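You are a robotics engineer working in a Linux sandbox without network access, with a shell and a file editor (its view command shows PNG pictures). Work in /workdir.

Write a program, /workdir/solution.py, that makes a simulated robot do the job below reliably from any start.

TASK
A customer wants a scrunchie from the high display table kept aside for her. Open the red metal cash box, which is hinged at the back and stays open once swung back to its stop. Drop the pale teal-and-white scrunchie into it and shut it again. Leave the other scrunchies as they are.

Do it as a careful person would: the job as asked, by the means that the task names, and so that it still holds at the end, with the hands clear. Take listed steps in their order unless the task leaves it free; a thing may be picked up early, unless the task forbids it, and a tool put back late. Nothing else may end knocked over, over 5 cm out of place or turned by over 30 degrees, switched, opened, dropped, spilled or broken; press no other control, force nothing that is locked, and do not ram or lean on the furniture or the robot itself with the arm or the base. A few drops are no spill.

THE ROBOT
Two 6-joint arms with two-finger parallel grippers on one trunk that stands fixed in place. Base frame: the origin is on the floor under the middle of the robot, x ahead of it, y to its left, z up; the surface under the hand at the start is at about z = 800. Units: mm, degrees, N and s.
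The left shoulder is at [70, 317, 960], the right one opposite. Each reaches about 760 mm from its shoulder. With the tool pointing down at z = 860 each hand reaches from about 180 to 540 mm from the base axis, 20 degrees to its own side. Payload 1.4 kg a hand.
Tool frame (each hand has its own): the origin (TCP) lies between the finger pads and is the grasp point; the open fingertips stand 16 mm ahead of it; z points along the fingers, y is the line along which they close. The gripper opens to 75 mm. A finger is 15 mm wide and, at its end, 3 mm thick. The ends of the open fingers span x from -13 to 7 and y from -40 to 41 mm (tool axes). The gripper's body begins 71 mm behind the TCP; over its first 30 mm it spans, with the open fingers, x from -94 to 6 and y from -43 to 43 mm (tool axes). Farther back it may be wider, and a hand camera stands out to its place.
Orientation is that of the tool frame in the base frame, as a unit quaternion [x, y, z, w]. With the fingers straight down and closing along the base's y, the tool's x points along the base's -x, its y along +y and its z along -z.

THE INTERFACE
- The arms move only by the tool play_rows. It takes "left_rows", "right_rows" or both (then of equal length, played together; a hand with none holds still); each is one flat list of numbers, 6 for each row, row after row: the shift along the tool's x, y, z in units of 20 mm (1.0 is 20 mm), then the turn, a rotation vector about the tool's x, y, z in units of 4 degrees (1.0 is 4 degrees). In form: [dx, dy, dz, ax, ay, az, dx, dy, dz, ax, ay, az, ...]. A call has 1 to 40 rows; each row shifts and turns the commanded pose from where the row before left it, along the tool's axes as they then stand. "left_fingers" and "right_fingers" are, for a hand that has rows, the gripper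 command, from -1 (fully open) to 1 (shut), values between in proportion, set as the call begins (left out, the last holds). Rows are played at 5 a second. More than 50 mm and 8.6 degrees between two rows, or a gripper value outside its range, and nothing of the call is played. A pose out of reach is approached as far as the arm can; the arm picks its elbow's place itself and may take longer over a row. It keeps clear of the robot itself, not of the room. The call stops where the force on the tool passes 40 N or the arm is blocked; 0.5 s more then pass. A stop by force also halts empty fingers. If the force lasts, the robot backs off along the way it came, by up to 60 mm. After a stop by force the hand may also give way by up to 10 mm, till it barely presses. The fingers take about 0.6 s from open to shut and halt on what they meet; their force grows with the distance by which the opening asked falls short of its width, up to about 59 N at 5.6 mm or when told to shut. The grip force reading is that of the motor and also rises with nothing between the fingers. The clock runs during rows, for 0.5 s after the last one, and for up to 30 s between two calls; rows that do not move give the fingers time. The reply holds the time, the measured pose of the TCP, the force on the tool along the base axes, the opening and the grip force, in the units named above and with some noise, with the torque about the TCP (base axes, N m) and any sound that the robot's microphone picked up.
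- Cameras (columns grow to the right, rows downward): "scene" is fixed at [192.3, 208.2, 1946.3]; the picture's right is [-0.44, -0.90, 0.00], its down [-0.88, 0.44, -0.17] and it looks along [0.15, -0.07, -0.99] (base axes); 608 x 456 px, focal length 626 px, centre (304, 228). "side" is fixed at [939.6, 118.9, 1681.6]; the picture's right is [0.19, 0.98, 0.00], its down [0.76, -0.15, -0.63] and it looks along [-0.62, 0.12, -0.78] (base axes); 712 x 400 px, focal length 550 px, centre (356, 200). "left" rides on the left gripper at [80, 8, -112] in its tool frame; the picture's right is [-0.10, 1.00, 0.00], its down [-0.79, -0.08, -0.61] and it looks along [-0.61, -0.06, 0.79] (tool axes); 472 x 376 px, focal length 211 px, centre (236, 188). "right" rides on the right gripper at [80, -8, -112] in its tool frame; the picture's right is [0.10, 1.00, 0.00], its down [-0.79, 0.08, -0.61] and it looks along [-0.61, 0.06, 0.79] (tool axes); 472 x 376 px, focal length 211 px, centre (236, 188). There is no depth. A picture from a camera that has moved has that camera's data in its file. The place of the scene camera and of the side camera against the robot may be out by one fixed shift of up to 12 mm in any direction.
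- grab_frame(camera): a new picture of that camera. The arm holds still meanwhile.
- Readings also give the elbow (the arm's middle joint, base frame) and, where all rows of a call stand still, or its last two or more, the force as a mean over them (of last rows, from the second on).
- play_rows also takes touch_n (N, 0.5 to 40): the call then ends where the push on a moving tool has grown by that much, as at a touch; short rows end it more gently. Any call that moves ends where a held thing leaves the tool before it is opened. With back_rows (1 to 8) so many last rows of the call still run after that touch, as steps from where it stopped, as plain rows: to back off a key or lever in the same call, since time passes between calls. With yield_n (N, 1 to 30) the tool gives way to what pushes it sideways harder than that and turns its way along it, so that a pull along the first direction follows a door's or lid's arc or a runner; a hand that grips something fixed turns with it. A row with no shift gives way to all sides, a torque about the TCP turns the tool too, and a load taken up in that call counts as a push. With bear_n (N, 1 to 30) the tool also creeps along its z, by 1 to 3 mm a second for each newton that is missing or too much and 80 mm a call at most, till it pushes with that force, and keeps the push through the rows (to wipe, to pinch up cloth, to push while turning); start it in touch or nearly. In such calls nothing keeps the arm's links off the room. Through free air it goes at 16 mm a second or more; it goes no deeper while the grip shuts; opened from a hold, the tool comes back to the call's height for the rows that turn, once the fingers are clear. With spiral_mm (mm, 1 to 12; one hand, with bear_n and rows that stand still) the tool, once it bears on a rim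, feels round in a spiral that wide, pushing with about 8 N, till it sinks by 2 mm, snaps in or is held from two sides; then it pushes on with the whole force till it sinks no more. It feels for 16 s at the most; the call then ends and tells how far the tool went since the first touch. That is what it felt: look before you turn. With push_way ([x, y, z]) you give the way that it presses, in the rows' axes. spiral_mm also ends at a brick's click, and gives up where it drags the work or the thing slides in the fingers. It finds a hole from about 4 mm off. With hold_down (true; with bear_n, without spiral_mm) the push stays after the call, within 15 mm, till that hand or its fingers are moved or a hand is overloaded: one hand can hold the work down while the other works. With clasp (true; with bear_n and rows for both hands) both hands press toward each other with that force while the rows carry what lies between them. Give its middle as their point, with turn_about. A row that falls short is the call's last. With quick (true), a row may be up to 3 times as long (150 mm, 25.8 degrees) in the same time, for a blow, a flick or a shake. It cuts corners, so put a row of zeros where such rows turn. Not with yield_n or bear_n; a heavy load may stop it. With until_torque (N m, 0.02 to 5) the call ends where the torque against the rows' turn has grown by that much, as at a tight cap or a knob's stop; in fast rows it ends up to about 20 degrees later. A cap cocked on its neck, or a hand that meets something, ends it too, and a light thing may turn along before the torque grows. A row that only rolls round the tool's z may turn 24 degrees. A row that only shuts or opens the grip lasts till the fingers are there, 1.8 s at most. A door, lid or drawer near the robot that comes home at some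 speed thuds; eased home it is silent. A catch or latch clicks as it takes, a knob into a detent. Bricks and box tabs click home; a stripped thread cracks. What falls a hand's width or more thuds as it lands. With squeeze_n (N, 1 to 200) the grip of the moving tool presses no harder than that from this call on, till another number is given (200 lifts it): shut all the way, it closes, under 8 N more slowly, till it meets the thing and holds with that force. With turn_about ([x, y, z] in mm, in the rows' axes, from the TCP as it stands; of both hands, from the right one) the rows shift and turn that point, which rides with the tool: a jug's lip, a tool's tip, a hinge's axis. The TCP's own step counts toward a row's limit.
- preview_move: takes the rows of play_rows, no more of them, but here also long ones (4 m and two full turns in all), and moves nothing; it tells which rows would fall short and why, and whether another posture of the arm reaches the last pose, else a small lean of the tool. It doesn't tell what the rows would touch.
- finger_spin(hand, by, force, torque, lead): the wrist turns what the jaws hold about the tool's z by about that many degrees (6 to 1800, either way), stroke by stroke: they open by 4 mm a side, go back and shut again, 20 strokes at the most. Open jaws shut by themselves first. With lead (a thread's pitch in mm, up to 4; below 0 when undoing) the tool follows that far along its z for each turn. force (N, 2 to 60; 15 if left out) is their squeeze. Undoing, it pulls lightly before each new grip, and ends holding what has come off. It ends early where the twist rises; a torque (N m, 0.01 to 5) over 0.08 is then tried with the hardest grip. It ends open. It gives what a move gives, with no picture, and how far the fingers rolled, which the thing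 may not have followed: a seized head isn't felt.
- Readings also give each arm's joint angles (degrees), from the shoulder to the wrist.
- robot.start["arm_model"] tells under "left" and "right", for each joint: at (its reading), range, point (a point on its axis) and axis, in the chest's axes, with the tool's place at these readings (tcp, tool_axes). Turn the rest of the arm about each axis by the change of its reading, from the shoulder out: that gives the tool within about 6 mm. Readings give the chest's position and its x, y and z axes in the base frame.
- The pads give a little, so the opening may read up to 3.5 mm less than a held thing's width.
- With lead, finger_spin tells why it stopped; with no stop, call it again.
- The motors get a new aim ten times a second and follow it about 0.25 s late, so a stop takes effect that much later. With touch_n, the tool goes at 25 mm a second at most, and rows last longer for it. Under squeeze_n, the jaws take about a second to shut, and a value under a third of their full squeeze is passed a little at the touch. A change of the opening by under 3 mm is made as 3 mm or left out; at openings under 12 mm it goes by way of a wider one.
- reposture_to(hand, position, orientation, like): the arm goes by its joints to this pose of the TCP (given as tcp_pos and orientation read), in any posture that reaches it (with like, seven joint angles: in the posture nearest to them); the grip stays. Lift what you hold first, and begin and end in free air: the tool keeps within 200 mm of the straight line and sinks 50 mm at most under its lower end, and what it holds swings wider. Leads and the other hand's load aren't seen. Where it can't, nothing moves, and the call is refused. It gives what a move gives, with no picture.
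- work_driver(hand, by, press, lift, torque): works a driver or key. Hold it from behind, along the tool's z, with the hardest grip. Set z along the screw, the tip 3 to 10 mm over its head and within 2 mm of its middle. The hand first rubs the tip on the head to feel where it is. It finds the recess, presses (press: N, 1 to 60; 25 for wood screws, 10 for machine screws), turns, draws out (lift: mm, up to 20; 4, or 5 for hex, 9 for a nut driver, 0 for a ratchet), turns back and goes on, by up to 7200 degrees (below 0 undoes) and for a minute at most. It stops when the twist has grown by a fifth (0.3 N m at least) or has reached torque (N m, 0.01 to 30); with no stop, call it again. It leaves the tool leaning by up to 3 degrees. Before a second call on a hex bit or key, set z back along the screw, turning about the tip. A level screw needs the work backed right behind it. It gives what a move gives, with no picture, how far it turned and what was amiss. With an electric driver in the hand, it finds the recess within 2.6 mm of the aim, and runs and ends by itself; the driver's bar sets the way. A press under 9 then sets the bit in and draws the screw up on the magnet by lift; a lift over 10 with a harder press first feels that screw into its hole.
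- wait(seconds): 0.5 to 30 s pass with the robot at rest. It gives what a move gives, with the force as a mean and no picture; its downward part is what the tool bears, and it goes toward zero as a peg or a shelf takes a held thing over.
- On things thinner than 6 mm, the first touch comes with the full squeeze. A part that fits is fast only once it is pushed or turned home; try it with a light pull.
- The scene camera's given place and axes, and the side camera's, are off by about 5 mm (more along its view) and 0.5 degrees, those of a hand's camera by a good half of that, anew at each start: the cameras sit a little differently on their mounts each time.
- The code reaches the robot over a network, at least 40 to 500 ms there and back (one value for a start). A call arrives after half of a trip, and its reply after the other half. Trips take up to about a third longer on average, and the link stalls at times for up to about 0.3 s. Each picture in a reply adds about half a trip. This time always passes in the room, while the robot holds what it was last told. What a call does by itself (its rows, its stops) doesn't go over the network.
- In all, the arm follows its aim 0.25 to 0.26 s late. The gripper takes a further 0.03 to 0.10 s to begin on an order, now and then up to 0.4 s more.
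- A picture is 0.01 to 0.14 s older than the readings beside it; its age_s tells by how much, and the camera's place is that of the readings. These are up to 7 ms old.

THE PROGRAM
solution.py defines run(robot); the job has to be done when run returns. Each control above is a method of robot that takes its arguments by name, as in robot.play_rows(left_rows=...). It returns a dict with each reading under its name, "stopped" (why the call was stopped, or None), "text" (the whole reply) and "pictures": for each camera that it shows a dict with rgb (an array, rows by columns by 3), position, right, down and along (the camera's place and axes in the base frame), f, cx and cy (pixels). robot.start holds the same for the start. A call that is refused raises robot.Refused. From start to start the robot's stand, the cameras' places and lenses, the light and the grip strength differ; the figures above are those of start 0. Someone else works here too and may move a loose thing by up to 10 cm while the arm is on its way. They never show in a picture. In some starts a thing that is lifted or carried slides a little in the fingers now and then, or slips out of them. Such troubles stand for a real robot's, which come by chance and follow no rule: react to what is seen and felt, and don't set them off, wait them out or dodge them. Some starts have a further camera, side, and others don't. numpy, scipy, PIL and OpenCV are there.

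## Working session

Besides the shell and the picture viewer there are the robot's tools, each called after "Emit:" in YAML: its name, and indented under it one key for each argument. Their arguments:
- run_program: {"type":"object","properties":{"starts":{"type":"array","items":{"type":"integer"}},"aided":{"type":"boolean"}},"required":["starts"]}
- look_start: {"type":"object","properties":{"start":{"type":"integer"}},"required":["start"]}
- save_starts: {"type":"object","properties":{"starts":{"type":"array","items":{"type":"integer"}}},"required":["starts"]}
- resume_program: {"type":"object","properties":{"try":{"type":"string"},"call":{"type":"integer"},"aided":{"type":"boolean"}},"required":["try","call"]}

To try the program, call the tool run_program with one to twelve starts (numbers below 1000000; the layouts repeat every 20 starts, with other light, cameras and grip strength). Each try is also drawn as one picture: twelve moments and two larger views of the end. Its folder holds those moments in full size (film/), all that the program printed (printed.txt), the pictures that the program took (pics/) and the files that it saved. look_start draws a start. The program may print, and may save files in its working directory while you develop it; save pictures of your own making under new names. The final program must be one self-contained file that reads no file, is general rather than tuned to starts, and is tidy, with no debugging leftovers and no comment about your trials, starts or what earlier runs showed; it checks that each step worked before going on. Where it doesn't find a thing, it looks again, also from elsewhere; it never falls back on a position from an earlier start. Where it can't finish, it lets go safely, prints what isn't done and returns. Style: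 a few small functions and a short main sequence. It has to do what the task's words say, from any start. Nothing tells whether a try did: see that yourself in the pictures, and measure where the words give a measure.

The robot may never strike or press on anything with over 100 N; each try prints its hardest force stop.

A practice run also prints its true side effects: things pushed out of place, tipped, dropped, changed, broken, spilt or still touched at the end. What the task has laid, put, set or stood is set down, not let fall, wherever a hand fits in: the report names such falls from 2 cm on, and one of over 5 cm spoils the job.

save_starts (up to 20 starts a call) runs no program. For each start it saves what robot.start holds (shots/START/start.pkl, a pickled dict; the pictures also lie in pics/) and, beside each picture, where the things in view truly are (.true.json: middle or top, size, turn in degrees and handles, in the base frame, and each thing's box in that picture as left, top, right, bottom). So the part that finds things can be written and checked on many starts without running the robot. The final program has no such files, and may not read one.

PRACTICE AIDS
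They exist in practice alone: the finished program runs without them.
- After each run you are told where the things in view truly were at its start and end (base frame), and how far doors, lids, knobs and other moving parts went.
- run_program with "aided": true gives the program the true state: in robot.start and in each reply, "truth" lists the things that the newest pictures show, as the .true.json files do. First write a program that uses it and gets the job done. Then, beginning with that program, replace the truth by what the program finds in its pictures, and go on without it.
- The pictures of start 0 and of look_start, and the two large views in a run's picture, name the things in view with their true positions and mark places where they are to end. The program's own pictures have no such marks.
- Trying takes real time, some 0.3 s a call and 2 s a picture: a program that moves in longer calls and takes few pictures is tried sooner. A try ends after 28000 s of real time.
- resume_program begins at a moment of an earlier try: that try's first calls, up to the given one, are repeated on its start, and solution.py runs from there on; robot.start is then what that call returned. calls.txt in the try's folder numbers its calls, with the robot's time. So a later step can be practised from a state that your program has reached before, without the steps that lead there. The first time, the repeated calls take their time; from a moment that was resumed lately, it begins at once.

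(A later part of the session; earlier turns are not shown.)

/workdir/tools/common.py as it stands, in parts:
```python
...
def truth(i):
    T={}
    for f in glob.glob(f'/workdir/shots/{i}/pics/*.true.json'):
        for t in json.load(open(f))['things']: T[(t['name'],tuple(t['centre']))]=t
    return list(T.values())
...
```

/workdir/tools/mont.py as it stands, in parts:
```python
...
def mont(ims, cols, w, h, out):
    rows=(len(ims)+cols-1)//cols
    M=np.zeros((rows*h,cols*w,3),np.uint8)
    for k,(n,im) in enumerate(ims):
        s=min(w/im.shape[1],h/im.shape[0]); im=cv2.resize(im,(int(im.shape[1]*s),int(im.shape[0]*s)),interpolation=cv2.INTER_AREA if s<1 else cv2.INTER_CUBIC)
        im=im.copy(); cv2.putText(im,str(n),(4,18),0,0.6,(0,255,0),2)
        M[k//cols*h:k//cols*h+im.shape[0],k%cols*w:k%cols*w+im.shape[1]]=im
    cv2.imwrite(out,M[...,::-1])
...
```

```bash
cd /workdir; ls runs runs/020_start12 runs/020_start12/pics | head -120; cat runs/020_start12/out.txt; cat tools/dv.py tools/mont.py tools/common.py
```

```text
runs:
002_start12
003_start4
004_start12
006_start12
007_start12
008_start12
009_start12
010_start0
010_start1
010_start2
010_start3
010_start4
010_start5
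011_start12
012_start0
013_start12
014_start12
015_start12
016_start12
017_start0
018_start12
019_start0
020_start12

runs/020_start12:
calls.txt
film
film.png
fit000.jpg
fit001.jpg
fit002.jpg
fit003.jpg
fit004.jpg
fit005.jpg
fit006.jpg
fit007.jpg
fit008.jpg
fit009.jpg
fit010.jpg
fit011.jpg
fit012.jpg
fit013.jpg
fit014.jpg
fit015.jpg
fit016.jpg
fit017.jpg
fit018.jpg
fit019.jpg
fit020.jpg
fit021.jpg
fit022.jpg
fit023.jpg
fit024.jpg
fit025.jpg
fit026.jpg
fit027.jpg
log.pkl
out.txt
pics
printed.txt
solution.py

runs/020_start12/pics:
000_left.json
000_left.png
000_right.json
000_right.png
000_scene.json
000_scene.png
000_side.json
000_side.png
001_right.json
001_right.png
004_left.json
004_left.png
006_left.json
006_left.png
009_left.json
009_left.png
014_left.json
014_left.png
016_left.json
016_left.png
019_left.json
019_left.png
025_right.json
025_right.png
029_side.json
029_side.png
030_left.json
030_left.png
046_left.json
046_left.png
048_left.json
048_left.png
051_left.json
051_left.png
060_left.json
060_left.png
066_left.json
066_left.png
069_left.json
069_left.png
071_left.json
071_left.png
076_left.json
076_left.png
079_left.json
079_left.png
081_left.json
081_left.png
084_left.json
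084_left.png
086_left.json
086_left.png
089_left.json
089_left.png
091_left.json
091_left.png
  fit0 box scene sc 0.82 [-60   0] share 1.00 lid -0.1/None err [-6.6  1.6  0.5 -0.4]
  fit1 box side sc 0.80 [0 0] share 0.78 lid 0.1/None err [-5.2  1.8  0.8 -0.3]
  fit2 box left sc 0.58 [ 4 -4] share 0.85 lid 0.4/-0.0 err [-1.5  1.3 -1.2 -0.2]
  fit3 box left sc 0.58 [0 0] share 0.60 lid -0.2/-0.0 err [ 0.9  1.5 -2.1 -1.5]
  fit4 box left sc 0.60 [ 0 -8] share 0.57 lid -0.3/-0.0 err [-1.   2.5 -2.6 -1.4]
servo [ 3.6 -1.   0.8] [0. 0. 0.]
pinch 0.0 [-92.6  11.3  49.7]
  fit5 box left sc 0.60 [-8  0] share 0.64 lid -0.2/-0.0 err [-1.   0.3 -2.6 -2.2]
  fit6 box left sc 0.61 [ 0 -4] share 0.57 lid -0.2/-0.0 err [-0.9  1.6 -2.6 -1.1]
servo [ 5.5 -2.4  1.5] [0. 0. 0.]
  fit7 box left sc 0.60 [ 0 -4] share 0.61 lid 0.0/-0.0 err [-1.1  1.6 -2.5 -1.1]
servo [ 1.3 -0.5  1. ] [ 3.5 -0.7  0.9]
pinch 69.7 [-88.2  -1.   53.6]
pinched  l [-92.1  -1.   50.5] F[-6.5  1.2  2.2] w69.7 r [-175.4 -518.    71.1] F[ 0.1 -0.   0.2] w75.1 box [ 2.1 -4.5  1. ] 2.0 0 lid -0.0
  fit8 box right sc 0.53 [ 4 -4] share 0.29 lid 0.0/-0.0 err [ 3.  14.5 -2.  -1.5]
stem  l [-89.6   1.1  50.7] F[-3.5  3.9  0.9] w69.7 r [-78.7 -43.5  17.5] F[-8.3 -9.4  6.1] w0.0 box [ 6.1 -0.3  1. ] 2.0 0 lid 0.0
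pull 0 0.3  l [-89.5   1.3  51. ] F[ 2.8  1.9 -5. ] w69.7 r [-77.7 -41.7  17.2] F[-8.1 -8.   6.2] w0.0 box [6.3 0.7 1. ] 2.0 0 lid 0.1
pull 1 0.1  l [-90.9   2.9  51.1] F[  7.3   1.3 -10.5] w69.7 r [-76.5 -40.   17.1] F[-8.7 -7.9  6.1] w0.0 box [5.7 2.9 1. ] 3.0 0 lid 0.1
pull 2 0.9  l [-94.4   6.   52. ] F[  9.5   1.3 -11.9] w69.7 r [-78.5 -35.1  17.2] F[-10.3  -8.    7.2] w0.0 box [1.7 7.8 1. ] 4.0 0 lid 0.1
pull 3 3.1  l [-99.2  10.1  55. ] F[ 10.    2.4 -14.3] w69.7 r [-82.8 -28.5  18.5] F[-11.3  -7.8   8.2] w0.0 box [-3.2 14.   2. ] 5.0 1 lid 0.1
pull 4 3.2  l [-101.8   14.1   58.2] F[ 12.6   2.1 -16.2] w69.7 r [-84.7 -23.2  20.3] F[-13.4  -7.7   8.8] w0.0 box [-6.1 19.7  5. ] 5.0 2 lid 0.1
pull 5 3.8  l [-104.5   17.1   62. ] F[ 13.4   2.4 -16.9] w69.7 r [-87.1 -18.6  21.9] F[-13.5  -6.6   9.5] w0.0 box [-9.1 24.4  7. ] 6.0 3 lid 0.1
pull 6 4.2  l [-107.    21.4   66.2] F[ 15.6   2.  -18.6] w69.7 r [-89.5 -13.3  23. ] F[-16.5  -7.9  10.5] w0.0 box [-13.   30.3  10. ] 7.0 4 lid 0.1
pull 7 4.0  l [-109.5   25.2   70.3] F[ 15.2   3.3 -19.5] w69.7 r [-91.4  -9.   23.4] F[-18.1  -7.4  11.4] w0.0 box [-15.9  36.1  12. ] 8.0 5 lid 0.1
pull 8 21.5  l [-107.4   25.8   91.9] F[ 6.   7.1 -6.6] w69.9 r [-90.6 -10.8  15.1] F[-15.4  -4.9   9.3] w0.0 box [-18.4  38.6  12. ] 8.0 5 lid 7.5
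  fit9 box left sc 0.59 [20 -4] share 0.53 lid 13.1/13.3 err [-2.7 -0.4 -2.5 -2.1]
slide [ 15.3 -38.2] [ 14.7 -48.4]  l [-86.4  -3.4  91.5] F[ 0.5  1.3 -3.9] w69.7 box [-16.1  39.3   2. ] 10.0 1 lid 13.3
  fit10 box left sc 0.57 [-4  0] share 0.44 lid 12.6/12.2 err [-1.7 -2.  -2.4 -1.7]
slide [  3.8 -16.9] [  3.8 -20.3]  l [-88.   -4.3  89. ] F[-3.3  5.8 -2.8] w69.7 box [-5.3 19.9  4. ] 5.0 2 lid 12.2
  fit11 box left sc 0.63 [0 0] share 0.55 lid 12.0/12.4 err [-2.5 -3.  -2.4 -1.5]
slide [-1.   1.8] [-1.   0.9]  l [-87.5  -2.6  87.9] F[-3.1  6.2 -2.6] w69.7 box [0.4 2.  3. ] 3.0 1 lid 12.4
  ! 41 left hand would fall short: row 1, 2 (row 1: joint 4 at its end (1 is at the shoulder); short by 62.0 mm and 4.0 degrees; no clear posture reaches the last pose from here; it does with the tool turned
  ! 42 left hand would fall short: row 1, 2 (row 1: the arm can't take that pose from this posture; short by 45.0 mm and 2.0 degrees; no clear posture reaches the last pose from here; it does with the tool t
  ! 43 left hand would fall short: row 1 (row 1: the arm can't take that pose from this posture; short by 29.0 mm and 1.0 degrees; another posture of the arm reaches the last pose)
  ! 44 left hand would fall short: row 1 (row 1: the arm can't take that pose from this posture; short by 13.0 mm and 0.0 degrees; another posture of the arm reaches the last pose)
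top 50
  ! 46 stopped in row 40 (left hand): the held thing left the tool; the commanded pose is now the measured one
swing 107  l [120.4   2.7 212. ] F[-6.4  3.  -2.9] w38.6 box [-3.5  2.8  1. ] 2.0 0 lid 105.0
  fit12 box left sc 0.59 [-4  4] share 0.69 lid 107.6/105.0 err [-4.1 -7.  -2.4  1. ]
end 38.6 [-82.6   1.9  49.9]
away  l [ 42.1 150.6 258.5] F[4.5 0.1 2.4] w75.1 box [-3.4  2.9  1. ] 2.0 0 lid 105.0
  fit13 box left sc 0.62 [-4  0] share 0.49 lid 107.2/105.0 err [-6.1 -9.4 -2.5  1.8]
  fit14 box left sc 0.64 [ 8 20] share 0.56 lid 105.2/105.0 err [-3.7 -5.3 -2.5  1.7]
servo [-7.5  2.5  0.2] [0. 0. 0.]
  fit15 box left sc 0.66 [0 4] share 0.61 lid 106.0/105.0 err [-3.5 -3.  -2.5  1.3]
servo [-2.   0.6 -1.2] [0.9 1.8 4.3]
pinch 0.0 [-87.3  -0.1  59.4]
  fit16 box left sc 0.61 [0 0] share 0.48 lid 106.1/105.0 err [-6.5 -4.1 -2.5  2.1]
  fit17 box left sc 0.65 [-4  4] share 0.57 lid 105.4/105.0 err [-3.3 -4.5 -2.6  2. ]
servo [-6.2 -0.2  0.8] [0. 0. 0.]
  fit18 box left sc 0.66 [0 4] share 0.58 lid 105.4/105.0 err [-3.4 -0.7 -2.6  1.2]
servo [-1.   2.7 -0.6] [1.4 0.2 3.5]
  fit19 box left sc 0.67 [-4  4] share 0.57 lid 105.6/105.0 err [-1.7 -5.4 -2.6  1.9]
servo [-0.5 -4.5 -2.2] [0.8 1.7 4.2]
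  fit20 box left sc 0.67 [-4  4] share 0.54 lid 105.4/105.0 err [-0.5 -8.4 -2.6  2.1]
servo [ 1.1 -2.8 -1.2] [ 0.3 -1.2  4.8]
  fit21 box left sc 0.66 [0 4] share 0.56 lid 105.2/105.0 err [ 0.3 -7.9 -2.6  2. ]
servo [-1.   2.2  0.7] [-0.1 -3.   4.3]
  fit22 box left sc 0.64 [-8  4] share 0.64 lid 105.5/105.0 err [ 3.9 -4.9 -2.6  0.8]
servo [-0.3  1.2  4.4] [ 0.1 -1.6  4.8]
  fit23 box left sc 0.66 [0 4] share 0.70 lid 105.5/105.0 err [ 4.  -4.4 -2.6  1. ]
servo [ 5.1  2.6 -2.3] [ 2.4 -0.3  4.3]
  fit24 box left sc 0.67 [0 4] share 0.70 lid 105.2/105.0 err [ 4.9 -3.  -2.6  0.7]
servo [-2.1 -0.4 -0.2] [0.  0.7 1.7]
pinch 69.7 [-90.1  -0.   64.3]
swing 50  l [-13.9   1.8 196.9] F[ 4.2 -2.3  6.5] w69.9 r [-241.6 -212.6  172.5] F[ 0.2 -0.   0.3] w0.0 box [-3.4  2.9  1. ] 2.0 0 lid 54.0
  fit25 box left sc 0.67 [0 8] share 0.87 lid 52.0/54.0 err [11.5 -1.2 -2.6  0. ]
  ! 81 heard: click
  ! 81 stopped in row 8 (left hand): the held thing left the tool; the commanded pose is now the measured one
swing 10  l [-54.    1.1 152.5] F[-0.5  1.3 -0.6] w19.4 box [-3.4  2.9  1. ] 2.0 0 lid -0.0
  fit26 box left sc 0.49 [  8 -12] share 0.44 lid 8.1/-0.0 err [ 3.4  8.3 -2.6 -0.4]
end 19.4 [-56.7 -10.3 136. ]
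swing 0  l [-85.    0.8  79.7] F[-11.1   2.3  21.3] w0.0 r [-238.5 -228.6  172.6] F[ 0.   0.4 -0.2] w0.0 box [-3.5  2.8  1. ] 2.0 0 lid -0.0
press 0  l [-69.4  -6.3  81.8] F[-8.2  1.7 17.8] w0.0 r [-238.5 -228.6  172.6] F[ 0.3 -0.2  0.2] w0.0 box [12.1 -0.7  1. ] 4.0 0 lid -0.0
press 1  l [-70.1  -5.9  78.5] F[-10.7   2.3  20.8] w0.0 r [-238.5 -228.6  172.6] F[-0.2  0.2  0. ] w0.0 box [12.1 -0.7  1. ] 4.0 0 lid -0.0
press 2  l [-64.8  -8.2  77.7] F[-11.1   2.1  22.1] w0.0 r [-238.5 -228.6  172.6] F[-0.1 -0.2  0.2] w0.0 box [16.8 -2.7  1. ] 4.0 0 lid -0.0
press 3  l [-64.5  -8.2  77.4] F[-16.6   4.5  28.5] w0.0 r [-238.5 -228.6  172.6] F[-0.  -0.1 -0.1] w0.0 box [17.8 -3.   1. ] 4.0 0 lid -0.0
press 4  l [-54.9 -12.   76.4] F[-12.5   3.   23.4] w0.0 r [-238.5 -228.6  172.6] F[ 0.2  0.2 -0. ] w0.0 box [27.5 -5.1  1. ] 5.0 0 lid -0.0
press 5  l [-49.  -14.9  75.5] F[-12.7   3.8  23.1] w0.0 r [-238.5 -228.6  172.6] F[0.3 0.  0.3] w0.0 box [33.6 -5.5  1. ] 5.0 0 lid -0.0
  fit27 box left sc 0.38 [-12  16] share 0.77 lid -0.4/-0.0 err [-1.3 -4.3 -2.7 -3.6]
done  l [-155.7   21.2   47.7] F[-1.5  1.1 -1.8] w75.1 box [34.8 -4.6  1. ] 5.0 0 lid -0.0
import sys,time; sys.path.insert(0,'/workdir/src')
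from common import load,truth,boxc,teal,STARTS,save,pickle,glob
from mont import mont
exec(open('/workdir/src/a_see.py').read())
np.set_printoptions(precision=1,suppress=True,linewidth=200)
class FakeArm:
    def __init__(s,st,h):
        T=pose(st[h+'_tcp_pos']); T[:3,:3]=Rotation.from_quat(st[h+'_orientation']).as_matrix(); s.mount=inv(T)@camera_pose(st['pictures'][h]); s.width=st[h+'_width']
def draw(v,b,parts,colour=None,z=2,gamma=.7,blockers=None):
    im=cv2.resize(v.rgb,None,fx=z,fy=z,interpolation=cv2.INTER_CUBIC).clip(0,255); im=(255*(im/255.)**gamma).astype(np.uint8)
    for fr,p,n in v.outline(b,parts,v.gripper if blockers is None else blockers):
        if not len(p): continue
        at=v.pixels(b,fr,p); off=v.edges(colour,at,n,3) if colour else np.zeros(len(at))
        for u,o in zip(at,off): cv2.circle(im,tuple(np.int32(((u+.5)*z-.5)*8)),8 if z<3 else 12,(0,255,0) if abs(o)<1.5 else (255,255,0) if np.isfinite(o) else (0,128,255),-1,cv2.LINE_AA,3)
    return im
def views(run):
    L=pickle.load(open(glob.glob(f'/workdir/runs/{run}*/log.pkl')[0],'rb')); last=L[0]; V=[]
    for r in L[1:]:
        if 'left_tcp_pos' in r: last=r
        for cam,p in r.get('pictures',{}).items():
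            a=None
            if cam in('left','right'): a=FakeArm(L[0],cam); a.width=last[cam+'_width']
            v=View(cam,p,a); v.last=last; v.truth={t['name']:t for t in r.get('truth',[])}; V.append(v)
    return L[0],V
import pickle, numpy as np, cv2, sys
def mont(ims, cols, w, h, out):
    rows=(len(ims)+cols-1)//cols
    M=np.zeros((rows*h,cols*w,3),np.uint8)
    for k,(n,im) in enumerate(ims):
        s=min(w/im.shape[1],h/im.shape[0]); im=cv2.resize(im,(int(im.shape[1]*s),int(im.shape[0]*s)),interpolation=cv2.INTER_AREA if s<1 else cv2.INTER_CUBIC)
        im=im.copy(); cv2.putText(im,str(n),(4,18),0,0.6,(0,255,0),2)
        M[k//cols*h:k//cols*h+im.shape[0],k%cols*w:k%cols*w+im.shape[1]]=im
    cv2.imwrite(out,M[...,::-1])
if __name__=='__main__':
    S={}
    for i in range(20):
        try: S[i]=pickle.load(open(f'shots/{i}/start.pkl','rb'))
        except: pass
    L=[(i,s['pictures']['scene']['rgb']) for i,s in S.items()]
    mont(L[:9],3,608,456,'view/sc1.png'); mont(L[9:],3,608,456,'view/sc2.png')
    L=[(i,s['pictures']['side']['rgb']) for i,s in S.items() if 'side' in s['pictures']]
    mont(L,4,500,300,'view/sd.png')
import pickle, json, glob, numpy as np, cv2
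def load(i): return pickle.load(open(f'/workdir/shots/{i}/start.pkl','rb'))
def truth(i):
    T={}
    for f in glob.glob(f'/workdir/shots/{i}/pics/*.true.json'):
        for t in json.load(open(f))['things']: T[(t['name'],tuple(t['centre']))]=t
    return list(T.values())
def proj(p,X):
    d=np.asarray(X,float)-np.asarray(p['position']); z=d@np.asarray(p['along'])
    return np.stack([p['cx']+p['f']*(d@np.asarray(p['right']))/z,p['cy']+p['f']*(d@np.asarray(p['down']))/z],-1)
def ray(p,u,v):
    d=np.asarray(p['along'])+np.asarray(p['right'])*(u-p['cx'])/p['f']+np.asarray(p['down'])*(v-p['cy'])/p['f']; return d/np.linalg.norm(d)
def crop(p,X,r=170,size=500):
    u,v=proj(p,X); z=(np.asarray(X)-p['position'])@p['along']; h=r*p['f']/z
    s=size/2/h
    M=np.array([[s,0,size/2-s*u],[0,s,size/2-s*v]])
    return cv2.warpAffine(p['rgb'],M,(size,size),flags=cv2.INTER_CUBIC)
def loadpic(path):
    p=json.load(open(path.replace('.png','.json')))
    for k in('position','right','down','along'): p[k]=np.array(p[k])
    p['rgb']=cv2.imread(path)[...,::-1].copy(); return p
def zoom(im,x0,y0,x1,y1,s,gamma=1.0,grid=20):
    M=np.array([[s,0,-s*x0],[0,s,-s*y0]],float)
    o=cv2.warpAffine(im,M,(int((x1-x0)*s),int((y1-y0)*s)),flags=cv2.INTER_CUBIC)
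    o=(255*(o/255.)**gamma).astype(np.uint8)
    if grid:
        for x in range((x0+grid-1)//grid*grid,x1,grid):
            cv2.line(o,(int((x-x0)*s),0),(int((x-x0)*s),8),(0,255,255),1); cv2.putText(o,str(x),(int((x-x0)*s)-10,20),0,0.4,(0,255,255),1)
        for y in range((y0+grid-1)//grid*grid,y1,grid):
            cv2.line(o,(0,int((y-y0)*s)),(8,int((y-y0)*s)),(0,255,255),1); cv2.putText(o,str(y),(10,int((y-y0)*s)+4),0,0.4,(0,255,255),1)
    return o
def save(path,im): cv2.imwrite(path,im[...,::-1])
def boxc(i): return np.array([t for t in truth(i) if t['name']=='cash box'][0]['centre'][:2]+[800.])
def teal(i): return boxc(i)+[40,230.5,171]
import os
STARTS=[i for i in range(200) if os.path.exists(f'/workdir/shots/{i}/start.pkl')]
```

View /workdir/start0/pics/000_side.png

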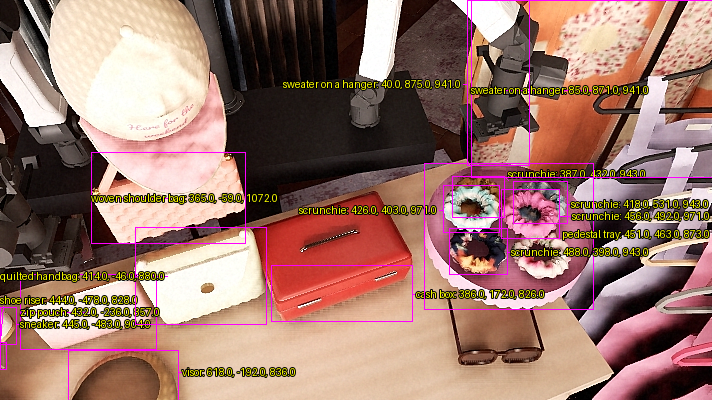

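```bash
cd /workdir; cat > tools/mm.py <<'E'
import sys,cv2,numpy as np
sys.path.insert(0,'/workdir/tools')
from mont import mont
out,cols,w,h=sys.argv[1],int(sys.argv[2]),int(sys.argv[3]),int(sys.argv[4])
ims=[]
for f in sys.argv[5:]:
    im=cv2.imread(f)[...,::-1]
    if f.endswith('.png') and '/pics/' in f: im=(255*(im/255.)**.7).astype(np.uint8)
    ims.append((f.split('/')[-1][:-4],im))
mont(ims,cols,w,h,out)
E
R=runs/020_start12; python3 tools/mm.py view/a.png 2 800 560 $R/pics/029_side.png $R/pics/030_left.png $R/fit008.jpg $R/fit004.jpg
```

```text
(no output)
```

View /workdir/view/a.png

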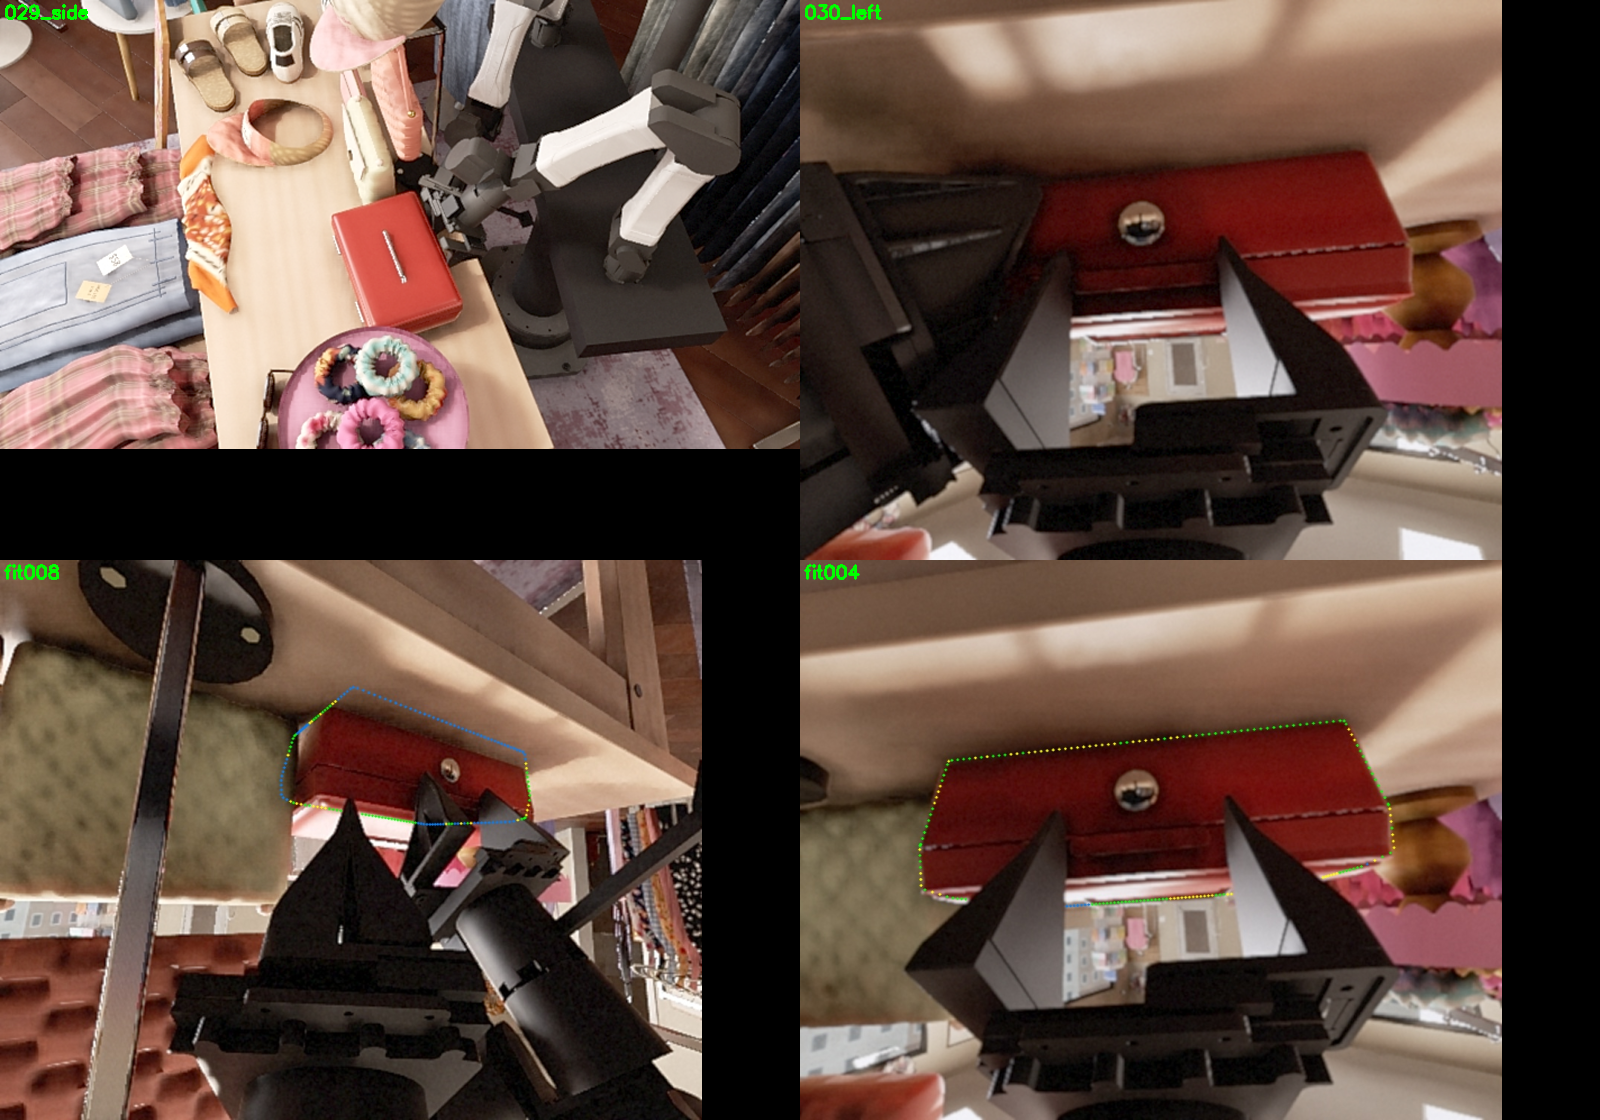

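```bash
cd /workdir; for r in runs/00* runs/011* runs/013* runs/014*; do echo "== $r $(wc -l < $r/calls.txt)"; sed -n '/^def run/,$p' $r/solution.py | head -32 | cut -c1-170; done | head -230
```

```text
== runs/002_start12 24
def run(robot):
    print(robot.start['truth'])
    a=Arm(robot)
    T=robot.start['truth']
    b=[t for t in T if t['name']=='cash box'][0]
    c=np.array(b['centre']);c[2]=0
    d=np.array([np.cos(np.radians(11)),np.sin(np.radians(11)),0]); l=np.array([-d[1],d[0],0])
    r=a.go(a.p+[0,0,0],still=2); print(r['text']); print(r.keys())
    a.go(a.p+[0,0,0],still=2)
    a.go([210,470,1050],tool(10,80,0))
    a.go(c-d*90+l*40+[0,0,1050],tool(11,80,0),still=2); r=a.pic(); print(r['text'],r.keys())
    a.go(c-d*110+[0,0,960],tool(11,80,0),still=2); a.pic()
    a.go(c-d*120+[0,0,920],tool(11,80,0),still=2); a.pic()
    a.go(c-d*120+[0,0,930],tool(11,60,45),still=2); a.pic()
    a.go(c-d*130+[0,0,900],tool(11,50,90),still=2); a.pic(); a.pic('scene');a.pic('side')
    a.go(c-d*120+[0,0,880],tool(11,50,90),still=4,left_fingers=1); a.pic(); a.pic('scene');a.pic('side')
    a.go(c-d*130+[0,0,950],tool(11,50,90),still=4,left_fingers=-1)
    a.go(c+[0,0,950],tool(11,80,90),still=4); a.pic(); a.pic('scene');a.pic('side')
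    a.save()
== runs/003_start4 26
def run(robot):
    a=Arm(robot)
    b=[t for t in robot.start['truth'] if t['name']=='cash box'][0]
    c=np.array(b['centre']);c[2]=0
    d=np.array([np.cos(np.radians(11)),np.sin(np.radians(11)),0]); l=np.array([-d[1],d[0],0])
    def B(x,y,z): return c+d*x+l*y+[0,0,z]
    a.go([210,470,1050],tool(10,80,0))
    a.go(B(-60,40,1030),tool(0,90,0),still=2); a.pic()
    a.go(B(-30,30,980),tool(0,90,0),still=2); a.pic()
    a.go(B(-130,30,940),tool(-10,65,0),still=2); a.pic()
    a.go(B(-150,30,950),tool(-10,50,90),still=2); a.pic()
    a.go(B(-150,50,890),tool(-10,40,90),still=2,left_fingers=1); a.pic()
    a.go(B(-125,30,865),tool(-25,35,90),still=2); a.pic()
    a.go(B(-120,10,865),tool(-35,35,90),still=2); a.pic()
    a.go(B(-120,25,870),tool(11,35,90),still=2); a.pic()
    a.go(B(-150,25,890),tool(11,40,90),still=2,left_fingers=-1); a.pic(); a.pic('side')
    a.go(B(-190,25,900),tool(11,40,90),still=2); a.pic()
    a.go(B(-120,25,970),tool(11,60,90),still=2); a.pic()
    a.go(B(0,25,1000),tool(0,70,90),still=2); a.pic()
    a.save()
== runs/004_start12 23
def run(robot):
    a=Arm(robot)
    b=[t for t in robot.start['truth'] if t['name']=='cash box'][0]
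    c=np.array(b['centre']);c[2]=800
    d=np.array([np.cos(np.radians(11)),np.sin(np.radians(11)),0]); l=np.array([-d[1],d[0],0])
    def B(x,y,z): return c+d*(x+1)+l*y+[0,0,z+2]
    def P(x,y,z,phi,w=75):
        R=tool(11,phi,90)@Rot.from_euler('y',-12,degrees=True).as_matrix()
        return B(x,y,z)-R@[3,-w/2,16],R
    def lid(th,s,phi,w=75,y=22,u=166.7):
        t,f=np.radians(th),np.radians(phi)
        return P(83.5-u*np.cos(t)+s*np.cos(f),y,53+u*np.sin(t)-s*np.sin(f),phi,w)
    def show():
        for cam in('left','side'): r=a.pic(cam)
        print([(t['name'],t['centre'],{k:v for k,v in t.items() if k not in('name','centre','size','foot_top_z')}) for t in r['truth'] if 'cash' in t['name']])
    a.go([210,470,1050],tool(10,80,0))
    a.go(*P(-130,60,150,55))
    a.go(*P(-125,45,70,45),still=2); show()
    a.go(*P(-100,22,44,42),still=3); show()
    a.go(*P(-81,22,44,42),step=4,still=3); show()
    a.go(*P(-81,22,66,55),step=4,turn=2,still=3); show()
    a.path([lid(12,15,60)],step=4,turn=2,still=3); show()
    a.path([lid(20,25,60)],step=6,turn=2,still=3); show()
    a.path([lid(t,30,60) for t in(30,40,50,60)],step=12,turn=2,still=3); show()
    a.save()
== runs/006_start12 39
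def run(robot):
    setup(robot)
    a.go([210,470,1050],tool(10,80,0))
    a.go(*P(-130,60,150,55))
    a.go(*P(-125,45,70,45),still=2)
    a.go(*P(-100,24,44,40),still=3)
    for x in(-82,-78,-74,-70): a.go(*P(x,24,44,40),step=4,still=3); show(('left',))
    for z in(50,56,62,68,74): a.go(*P(-72,24,z,40),step=3,still=3); show()
    a.go(*P(-72,24,76,56),step=4,turn=2,still=3); show()
    a.path([lid(15,20,60)],step=4,turn=2,still=3); show()
    a.path([lid(20,25,60)],step=6,turn=2,still=3); show()
    a.path([lid(t,30,60) for t in(30,40,50,60)],step=12,turn=2,still=3); show()
    a.save()
== runs/007_start12 36
def run(robot):
    setup(robot)
    a.go([210,470,1050],tool(10,80,0))
    a.go(*P(-130,60,150,55))
    a.go(*P(-125,45,70,40),still=2)
    a.go(*P(-100,24,50,35),still=3)
    a.go(*P(-76,24,52,35),step=4,still=3); show(('left',))
    p,R=a.p,a.R; W=p+R@[-44,0,-240]; ax=B(0,1,0)-B(0,0,0)
    for k in range(1,11):
        D=Rot.from_rotvec(-ax*np.radians(1.7*k)).as_matrix()
        a.go(W+D@(p-W),D@R,step=3,still=2); show(); print(a.last['left_moment'],a.last['left_joint angles'])
    a.save()
== runs/008_start12 39
def run(robot):
    setup(robot)
    def H(th,phi,dn=0):
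        R=tool(11,phi,90); t=np.radians(th); u,n=84.5,40+dn
        return B(84.5-u*np.cos(t)+n*np.sin(t),10,54+u*np.sin(t)+n*np.cos(t))-R@[3,0,9],R
    a.go([210,470,1050],tool(10,80,0))
    a.go(*H(0,70,70),left_fingers=0)
    a.go(*H(0,70,20),still=2)
    a.go(*H(0,70),step=5,still=3); show()
    a.go(*H(0,70),still=5,left_fingers=1); show()
    for th in(5,10,15,20,30,40,50,60):
        a.go(*H(th,70+th*.1),step=3,still=2); show(); print(a.last['left_moment'])
    a.go(a.p,still=8,left_fingers=0.3); show()
    a.go(a.p+[0,0,60],still=3); show()
    a.save()
== runs/009_start12 45
def run(robot):
    setup(robot)
    def H(th,phi,dn=0):
        R=tool(11,phi,90); t=np.radians(th); u,n=84.5,40+dn
        return B(84.5-u*np.cos(t)+n*np.sin(t),10,54+u*np.sin(t)+n*np.cos(t))-R@[3,0,9],R
    a.go([210,470,1050],tool(10,80,0))
    a.go(*H(0,75,70),left_fingers=0.3)
    a.go(*H(0,75,20),still=2)
    a.go(*H(0,75,-5),step=5,still=3); show()
    a.go(*H(0,75,-10),step=5,still=3); show()
    a.go(*H(0,75,-13),step=5,still=3); show()
    a.go(*H(0,75,-13),still=5,left_fingers=1); show()
    for th in(5,10,15,20,30,40,50,60):
        a.go(*H(th,75,-3),step=3,still=2); show(); print(a.last['left_moment'])
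    a.go(a.p,still=8,left_fingers=0.3); show()
    a.go(a.p+[0,0,60],still=3); show()
    a.save()
== runs/011_start12 67
def run(robot):
    setup(robot)
    R=tool(11,35,90)
    def H(x,y,z): return B(x,y,z)-R@[3,0,16],R
    a.go([210,470,1050],tool(10,80,0))
    a.go(*P(-130,60,150,55),left_fingers=1)
    a.go(*H(-115,0,70),still=2)
    for y,z in((0,33),(30,33),(0,20),(0,47),(0,61),(60,61),(0,33),(-30,33)):
        a.go(*H(-108,y,z+14),step=10,still=1)
        out=[]
        for x in(-92,-86,-82,-79,-76):
            a.go(*H(x,y,z-(x+83)*.7),step=3,still=2); out.append(tip()[[0,2]])
        print(y,z,*out,a.last['left_mean force']); show(('left',))
        a.go(*H(-108,y,z+14),step=10,still=1)
    a.save()
== runs/013_start12 19
def run(robot):
    setup(robot)
    R=tool(11,50,0)
    def H(back): return B(-82.5,0,57)-R@[-2,0,16+back],R
    L.go([210,470,1050],tool(10,80,0))
    L.go(*H(110)); L.go(*H(30),still=2); show(('left',))
    L.go(*H(8),step=5,still=2); show(('left',))
    L.go(*H(-6),step=4,still=2); show(('left',))
    L.raw(L.p,L.R,still=4,left_fingers=1); show(('left',))
    S=tool(36,28,0)
    def G(back): return B(-79,-92,24)-S@[3,0,16+back],S
    Rt.go([230,-290,1000],tool(10,80,0),right_fingers=1)
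    Rt.go([230,-170,1000],tool(40,55,0))
    Rt.go(B(-170,-135,110),tool(40,35,0)); show(('right','side'))
    Rt.go(*G(50),still=2); Rt.go(*G(0),step=6,still=2); show(('right','side'))
    save()
== runs/014_start12 32
def run(robot):
    setup(robot)
    R=tool(11,50,0)
    def H(back): return B(-82.5,4,54)-R@[-2,0,16+back],R
    S=tool(36,28,0)
    def G(back): return B(-79,-92,24)-S@[3,0,16+back],S
    L.go([210,470,1050],tool(10,80,0))
    L.go(*H(110)); L.go(*H(30),still=2)
    Rt.go([230,-290,1000],tool(10,80,0),right_fingers=1)
    Rt.go([230,-170,1000],tool(40,55,0))
    Rt.go(B(-170,-135,110),tool(40,35,0))
    Rt.go(*G(50),still=2); Rt.go(*G(8),step=6,still=2)
    L.go(*H(8),step=5,still=2); show(('left',))
    L.go(*H(-4),step=4,still=2); show(('left',))
    L.raw(L.p,L.R,still=4,left_fingers=1); show(('left',))
    Rt.go(*G(-2),step=4,still=2); show(('right',))
    pl,pr=L.p.copy(),Rt.p.copy()
    for k in range(1,9):
        play([{L:(pl+Rb@[-4.5,0,5]*k,L.R),Rt:(pr+Rb@[3.5,-1,-1.5]*k,Rt.R)}],step=3,still=2); show(('left',))
    save()
```

```bash
cd /workdir; python3 - <<'E'
import sys; sys.path.insert(0,'tools')
from common import *
for t in truth(12):
    if 'cash' in t['name']: print(t)
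E
ls tools; nproc; free -g | head -2
```

```text
{'name': 'cash box', 'centre': [457.0, 243.0, 826.0], 'size': [250.0, 168.0, 53.0], 'yaw': -79.0, 'tilt': 0, 'foot_top_z': [800.0, 853.0], 'box': [0, 249, 108, 320]}
an.py
ba.py
coll.py
common.py
dv.py
fing.py
g.py
jo.py
jo2.py
kin.py
mm.py
mont.py
p2.py
pathchk.py
pm.py
reach.py
shape.py
shape2.py
steps.py
stiff.py
stiff2.py
sum.py
t1.py
t2.py
t3.py
2
               total        used        free      shared  buff/cache   available
Mem:               3           0           3           0           0           3
```

```bash
cd /workdir; for r in runs/006* runs/009* runs/011* runs/014*; do echo "== $r"; head -c 3000 $r/printed.txt | cut -c1-220; done
```

```text
== runs/006_start12
t 2.3 err [ 0.1  2.2 -1.2] F [-0.2, -1.0, -3.3] w 75.1 0.1 stop None
t 6.1 err [-0.2  0.4  2.4] F [1.6, 1.1, 3.8] w 75.1 0.0 stop None
t 7.8 err [ 2.9 -0.4  4.3] F [0.15, 1.46, 2.4] w 75.1 0.2 stop None
t 9.4 err [ 1.4 -0.9  2.2] F [0.34, 0.9, 2.51] w 75.1 0.1 stop None
t 11.7 err [-4.8  1.8 -3.4] F [-3.75, 0.18, 0.49] w 75.1 0.1 stop None
   TIP [-86.9  26.7  40.7] [([457.0, 243.0, 826.0], -79.0, 0, None), ([455.0, 243.0, 876.0], None, None, -0.0)]
t 13.4 err [-5.5  0.7 -3.7] F [-4.36, 0.52, 1.02] w 75.1 0.0 stop None
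   TIP [-83.7  25.7  40.4] [([457.0, 243.0, 826.0], -79.0, 0, None), ([455.0, 243.0, 876.0], None, None, -0.0)]
t 15.3 err [-7.4 -0.3 -3.7] F [-6.01, -0.02, 1.35] w 75.1 0.0 stop None
   TIP [-81.9  25.1  40.4] [([457.0, 243.0, 827.0], -79.0, 0, None), ([455.0, 243.0, 876.0], None, None, -0.0)]
t 17.0 err [-9.4 -0.6 -7.8] F [-6.42, 0.21, 0.32] w 75.1 0.0 stop None
   TIP [-80.6  25.3  36.6] [([457.0, 243.0, 827.0], -79.0, 0, None), ([455.0, 243.0, 876.0], None, None, -0.0)]
t 19.1 err [ -7.7  -0.3 -10.9] F [-0.93, -0.56, -4.01] w 75.1 0.1 stop None
   TIP [-81.   25.4  39.5] [([457.0, 243.0, 827.0], -79.0, 0, None), ([455.0, 243.0, 876.0], None, None, -0.0)]
t 21.1 err [ -8.4   0.6 -10.9] F [-1.82, -0.85, -4.05] w 75.1 0.1 stop None
   TIP [-81.6  26.5  45.5] [([457.0, 243.0, 827.0], -79.0, 0, None), ([455.0, 243.0, 876.0], None, None, -0.0)]
t 23.3 err [ -9.1   1.  -12. ] F [-1.29, -0.84, -4.8] w 75.1 0.1 stop None
   TIP [-82.4  27.1  50.5] [([457.0, 243.0, 827.0], -79.0, 0, None), ([455.0, 243.0, 876.0], None, None, -0.0)]
t 25.4 err [-10.7   1.4 -15.8] F [-0.81, -0.09, -5.27] w 75.1 0.1 stop None
   TIP [-84.5  28.1  52.9] [([457.0, 243.0, 827.0], -79.0, 0, None), ([455.0, 243.0, 876.0], None, None, 0.0)]
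t 27.5 err [-13.8   2.4 -18.7] F [-1.52, -0.26, -5.22] w 75.1 0.1 stop None
   TIP [-87.8  30.   56.2] [([457.0, 243.0, 827.0], -79.0, 0, None), ([455.0, 243.0, 876.0], None, None, -0.0)]
t 31.0 err [-6.2 -0.3 -3.2] F [-4.54, 0.04, -0.44] w 75.1 0.0 stop None
   TIP [-78.8  24.9  73.2] [([458.0, 243.0, 827.0], -79.0, 0, None), ([455.0, 243.0, 876.0], None, None, -0.0)]
t 33.1 err [-10.5   0.5  -5.8] F [-5.65, 0.39, -1.64] w 75.1 0.2 stop None
   TIP [-78.7  24.6  75.1] [([458.0, 243.0, 827.0], -79.0, 0, None), ([455.0, 243.0, 876.0], None, None, -0.0)]
t 35.2 err [-15.3  -0.1 -10.3] F [-6.41, -0.61, -1.53] w 75.1 0.1 stop None
   TIP [-77.3  25.   80.8] [([458.0, 243.0, 827.0], -79.0, 0, None), ([455.0, 243.0, 876.0], None, None, -0.0)]
t 39.3 err [-1.1 -0.7  1.8] F [-5.61, 0.15, -2.84] w 75.1 0.1 stop None
   TIP [ 14.7  21.2 174.7] [([458.0, 243.0, 827.0], -79.0, 0, None), ([455.0, 243.0, 876.0], None, None, -0.0)]
== runs/009_start12
t 2.2 err [-0.3  1.7 -0.7] F [-0.9, 0.0, -1.6] w 75.1 0.1 stop None
t 5.9 err [-4.5  0.1 -0.5] F [-7.5, 2.5, -2.8] w 26.5 0.0 stop None
t 7.4 err [ 0.4 -1.1  6.5] F [0.06, 0.23, 1.77] w 26.5 0.2 stop None
t 9.6 err [ 0.4 -1.5  7.5] F [0.48, -0.27, 4.21] w 26.5 0.1 stop None
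   TIP [-10.7   8.2  86.2] [([457.0, 243.0, 827.0], -79.0, 0, None), ([455.0, 243.0, 876.0], None, None, -0.0)]
t 11.6 err [ 0.5 -0.7 12.3] F [2.62, -1.68, 7.46] w 26.5 0.0 stop None
   TIP [-10.4   9.   86. ] [([457.0, 243.0, 827.0], -79.0, 0, None), ([455.0, 243.0, 876.0], None, None, -0.0)]
t 13.5 err [ 0.4 -0.9 15.2] F [1.64, -1.27, 8.12] w 26.5 0.1 stop None
   TIP [-10.4   8.9  85.8] [([457.0, 243.0, 827.0], -79.0, 0, None), ([455.0, 243.0, 876.0], None, None, -0.0)]
t 16.0 err [-0.9 -0.6 13.1] F [0.04, -0.64, 6.47] w 7.8 54.5 stop None
   TIP [-2.7  9.6 86.3] [([457.0, 243.0, 827.0], -79.0, 0, None), ([455.0, 243.0, 876.0], None, None, -0.0)]
t 18.8 err [-3.8 -0.9 -3.2] F [-6.57, 1.49, -4.01] w 7.8 53.9 stop None
   TIP [-2.4 10.  87.3] [([457.0, 243.0, 827.0], -79.0, 0, None), ([455.0, 243.0, 876.0], None, None, -0.0)]
[0.2, -0.06, -0.05]
t 20.9 err [-7.6 -1.5 -9.6] F [-5.5, 1.07, -6.14] w 7.8 53.8 stop None
   TIP [-2.5 10.2 87.8] [([457.0, 243.0, 827.0], -79.0, 0, None), ([455.0, 243.0, 876.0], None, None, 0.0)]
[0.26, -0.13, -0.05]
t 23.0 err [-12.   -2.1 -15.5] F [-6.3, 1.12, -8.76] w 7.8 54.7 stop None
   TIP [-2.5 10.4 88.4] [([457.0, 243.0, 827.0], -79.0, 0, None), ([455.0, 243.0, 877.0], None, None, 0.0)]
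[0.19, -0.06, -0.05]
t 25.1 err [-16.8  -2.8 -21.2] F [-7.62, 1.11, -9.21] w 7.8 53.6 stop None
   TIP [-2.5 10.6 88.8] [([457.0, 243.0, 827.0], -79.0, 0, None), ([455.0, 243.0, 877.0], None, None, 0.0)]
[0.25, -0.04, -0.02]
t 27.8 err [-23.7  -3.  -30.7] F [-9.52, 1.77, -12.97] w 7.6 54.2 stop None
   TIP [ 2.1 11.8 90. ] [([461.0, 245.0, 827.0], -78.0, 0, None), ([459.0, 245.0, 877.0], None, None, 0.1)]
[0.17, 0.09, 0.01]
t 30.5 err [-22.4  -1.8 -34.1] F [-8.37, 1.15, -13.47] w 7.6 54.4 stop None
   TIP [17.3 12.7 95. ] [([476.0, 249.0, 832.0], -78.0, 0, None), ([474.0, 249.0, 882.0], None, None, 0.1)]
[0.15, 0.03, 0.06]
t 33.2 err [-21.2  -3.5 -35.6] F [-9.49, 1.22, -13.12] w 7.6 54.2 stop None
   TIP [33.1 10.8 99.3] [([492.0, 251.0, 836.0], -78.0, 0, None), ([490.0, 251.0, 886.0], None, None, 0.1)]
[0.18, 0.04, 0.08]
t 35.9 err [-20.4  -3.1 -37.2] F [-9.6, 1.47, -13.34] w 7.6 54.1 stop None
   TIP [ 49.8  11.1 100.9] [([508.0, 255.0, 837.0], -78.0, 0, None), ([506.0, 254.0, 887.0], None, None, 0.1)]
[0.22, -0.01, 0.08]
t 39.0 err [-3.3 -0.9 -9. ] F [1.92, -0.58, -1.83] w 26.7 0.0 stop None
   TIP [ 59.2   9.8 126.8] [([508.0, 254.0, 827.0], -78.0, 0, None), ([506.0, 254.0, 876.0], None, None, -0.0)]
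t 41.1 err [-2.2 -0.5  5.5] F [-7.14, 1.26, -2.4] w 26.7 0.1 stop None
   TIP [ 61.2   9.7 200.9] [([508.0, 254.0, 827.0], -78.0, 0, None), ([506.0, 254.0, 876.0], None, None, -0.0)]
== runs/011_start12
0 33 [-95.2  38.7] [-89.4  34.8] [-85.3  32.5] [-82.5  30.4] [-80.3  26.2] [-3.33, 0.08, 2.32]
   TIP [-80.3   3.4  26.2] [([457.0, 243.0, 827.0], -79.0, 0, None), ([455.0, 243.0, 876.0], None, None, -0.0)]
30 33 [-94.8  39.8] [-89.6  34.8] [-85.2  32. ] [-82.6  30.9] [-80.9  26.8] [-3.48, -0.45, 2.47]
   TIP [-80.9  33.6  26.8] [([457.0, 243.0, 827.0], -79.0, 0, None), ([455.0, 243.0, 876.0], None, None, -0.0)]
0 20 [-95.2  27.5] [-88.7  23.3] [-85.1  20.9] [-82.4  18.9] [-79.4  15.5] [-3.02, 0.42, 3.01]
   TIP [-79.4   2.4  15.5] [([457.0, 243.0, 827.0], -79.0, 0, None), ([455.0, 243.0, 876.0], None, None, -0.0)]
0 47 [-95.9  54.6] [-90.1  49.8] [-86.6  47.6] [-83.6  45.5] [-82.1  41.6] [-3.98, 0.8, 1.64]
   TIP [-82.1   3.4  41.6] [([457.0, 243.0, 827.0], -79.0, 0, None), ([455.0, 243.0, 876.0], None, None, -0.0)]
0 61 [-96.4  68.2] [-89.6  64.8] [-89.   58.3] [-86.6  55.4] [-84.5  53.1] [-4.8, 0.96, 1.73]
   TIP [-84.5   4.4  53.1] [([457.0, 243.0, 827.0], -79.0, 0, None), ([455.0, 243.0, 876.0], None, None, -0.0)]
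60 61 [-96.5  69. ] [-91.2  63.7] [-87.9  60.4] [-85.4  58.9] [-82.9  55.8] [-4.14, 0.61, 1.59]
   TIP [-82.9  63.3  55.8] [([457.0, 243.0, 827.0], -79.0, 0, None), ([455.0, 243.0, 876.0], None, None, -0.0)]
0 33 [-97.4  41.4] [-90.9  37.4] [-86.8  34.6] [-83.4  32.7] [-81.2  30.8] [-2.53, 1.0, 2.34]
   TIP [-81.2   2.3  30.8] [([457.0, 243.0, 827.0], -79.0, 0, None), ([455.0, 243.0, 876.0], None, None, -0.0)]
-30 33 [-97.8  43. ] [-90.7  39.3] [-87.1  36.9] [-84.2  34.3] [-80.9  32.1] [-2.97, 0.64, 2.33]
   TIP [-80.9 -26.6  32.1] [([457.0, 243.0, 827.0], -79.0, 0, None), ([455.0, 243.0, 876.0], None, None, -0.0)]
== runs/014_start12
L [-91.6   2.7  60. ] [-1.4 -0.5  2.1] 75.1 R [-87.2 -95.6  31.3] [-2.7 -2.3  1.6] box (array([ 0.,  0., 26.]), 0.0, 0) -0.0
L [-90.2   4.9  47.8] [-2.2 -1.3  3.6] 75.1 R [-87.  -95.6  31.3] [-2.7 -2.5  1.5] box (array([ 0.,  0., 27.]), 0.0, 0) -0.0
L [-90.1   3.1  47.8] [-2.  -1.4  2.9] 69.9 R [-86.9 -95.6  31.4] [-2.8 -2.3  1.5] box (array([ 0.2,  1. , 27. ]), 0.0, 0) -0.0
L [-90.1   3.1  47.8] [-2.2 -2.4  2.7] 69.9 R [-84.6 -90.2  22.3] [-5.6 -3.6  1.5] box (array([ 0.2,  1. , 27. ]), 0.0, 0) -0.0
L [-90.7   2.8  47.9] [ 4.4 -3.3 -2.9] 69.9 R [-84.3 -88.9  18.7] [-4.7 -1.7  1.3] box (array([ 0.2,  1. , 27. ]), 0.0, 0) -0.0
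L [-93.2   3.4  49.3] [ 8.6 -3.1 -7.2] 69.9 R [-85.4 -88.6  14.2] [-6.8 -3.2  1.9] box (array([-2.6,  2.5, 27. ]), 0.0, 0) 0.1
L [-96.    6.1  54.2] [ 7.4 -1.2 -9. ] 69.9 R [-86.6 -83.9  13.8] [-9.7 -4.   3.2] box (array([-5.7,  7.2, 29. ]), 1.0, 2) 0.1
L [-98.1   7.8  58.8] [  9.3  -1.8 -10.1] 69.9 R [-87.3 -80.1  13.8] [-10.   -3.6   3.4] box (array([-8.9, 11.9, 31. ]), 3.0, 4) 0.1
L [-100.5    8.8   62.5] [ 11.7  -2.  -12. ] 69.9 R [-86.4 -79.7  13.6] [-12.6  -4.8   5.4] box (array([-12.2,  15.6,  33. ]), 4.0, 5) 0.2
L [-100.4    9.8   75.5] [ 6.5  2.2 -6.3] 69.9 R [-86.2 -79.4  13.3] [-15.5  -6.5   7.7] box (array([-14.,  17.,  33.]), 5.0, 4) 5.1
L [-101.7   10.2   81.7] [ 7.9  2.8 -7.2] 69.7 R [-85.7 -79.5  13.1] [-18.   -7.7  10.5] box (array([-16.8,  18.5,  33. ]), 6.0, 4) 7.5
L [-103.2   10.8   87.6] [ 8.2  2.9 -7.6] 69.7 R [-85.4 -79.7  12.8] [-21.1 -10.1  12.7] box (array([-18.5,  19.9,  33. ]), 7.0, 3) 9.9
```

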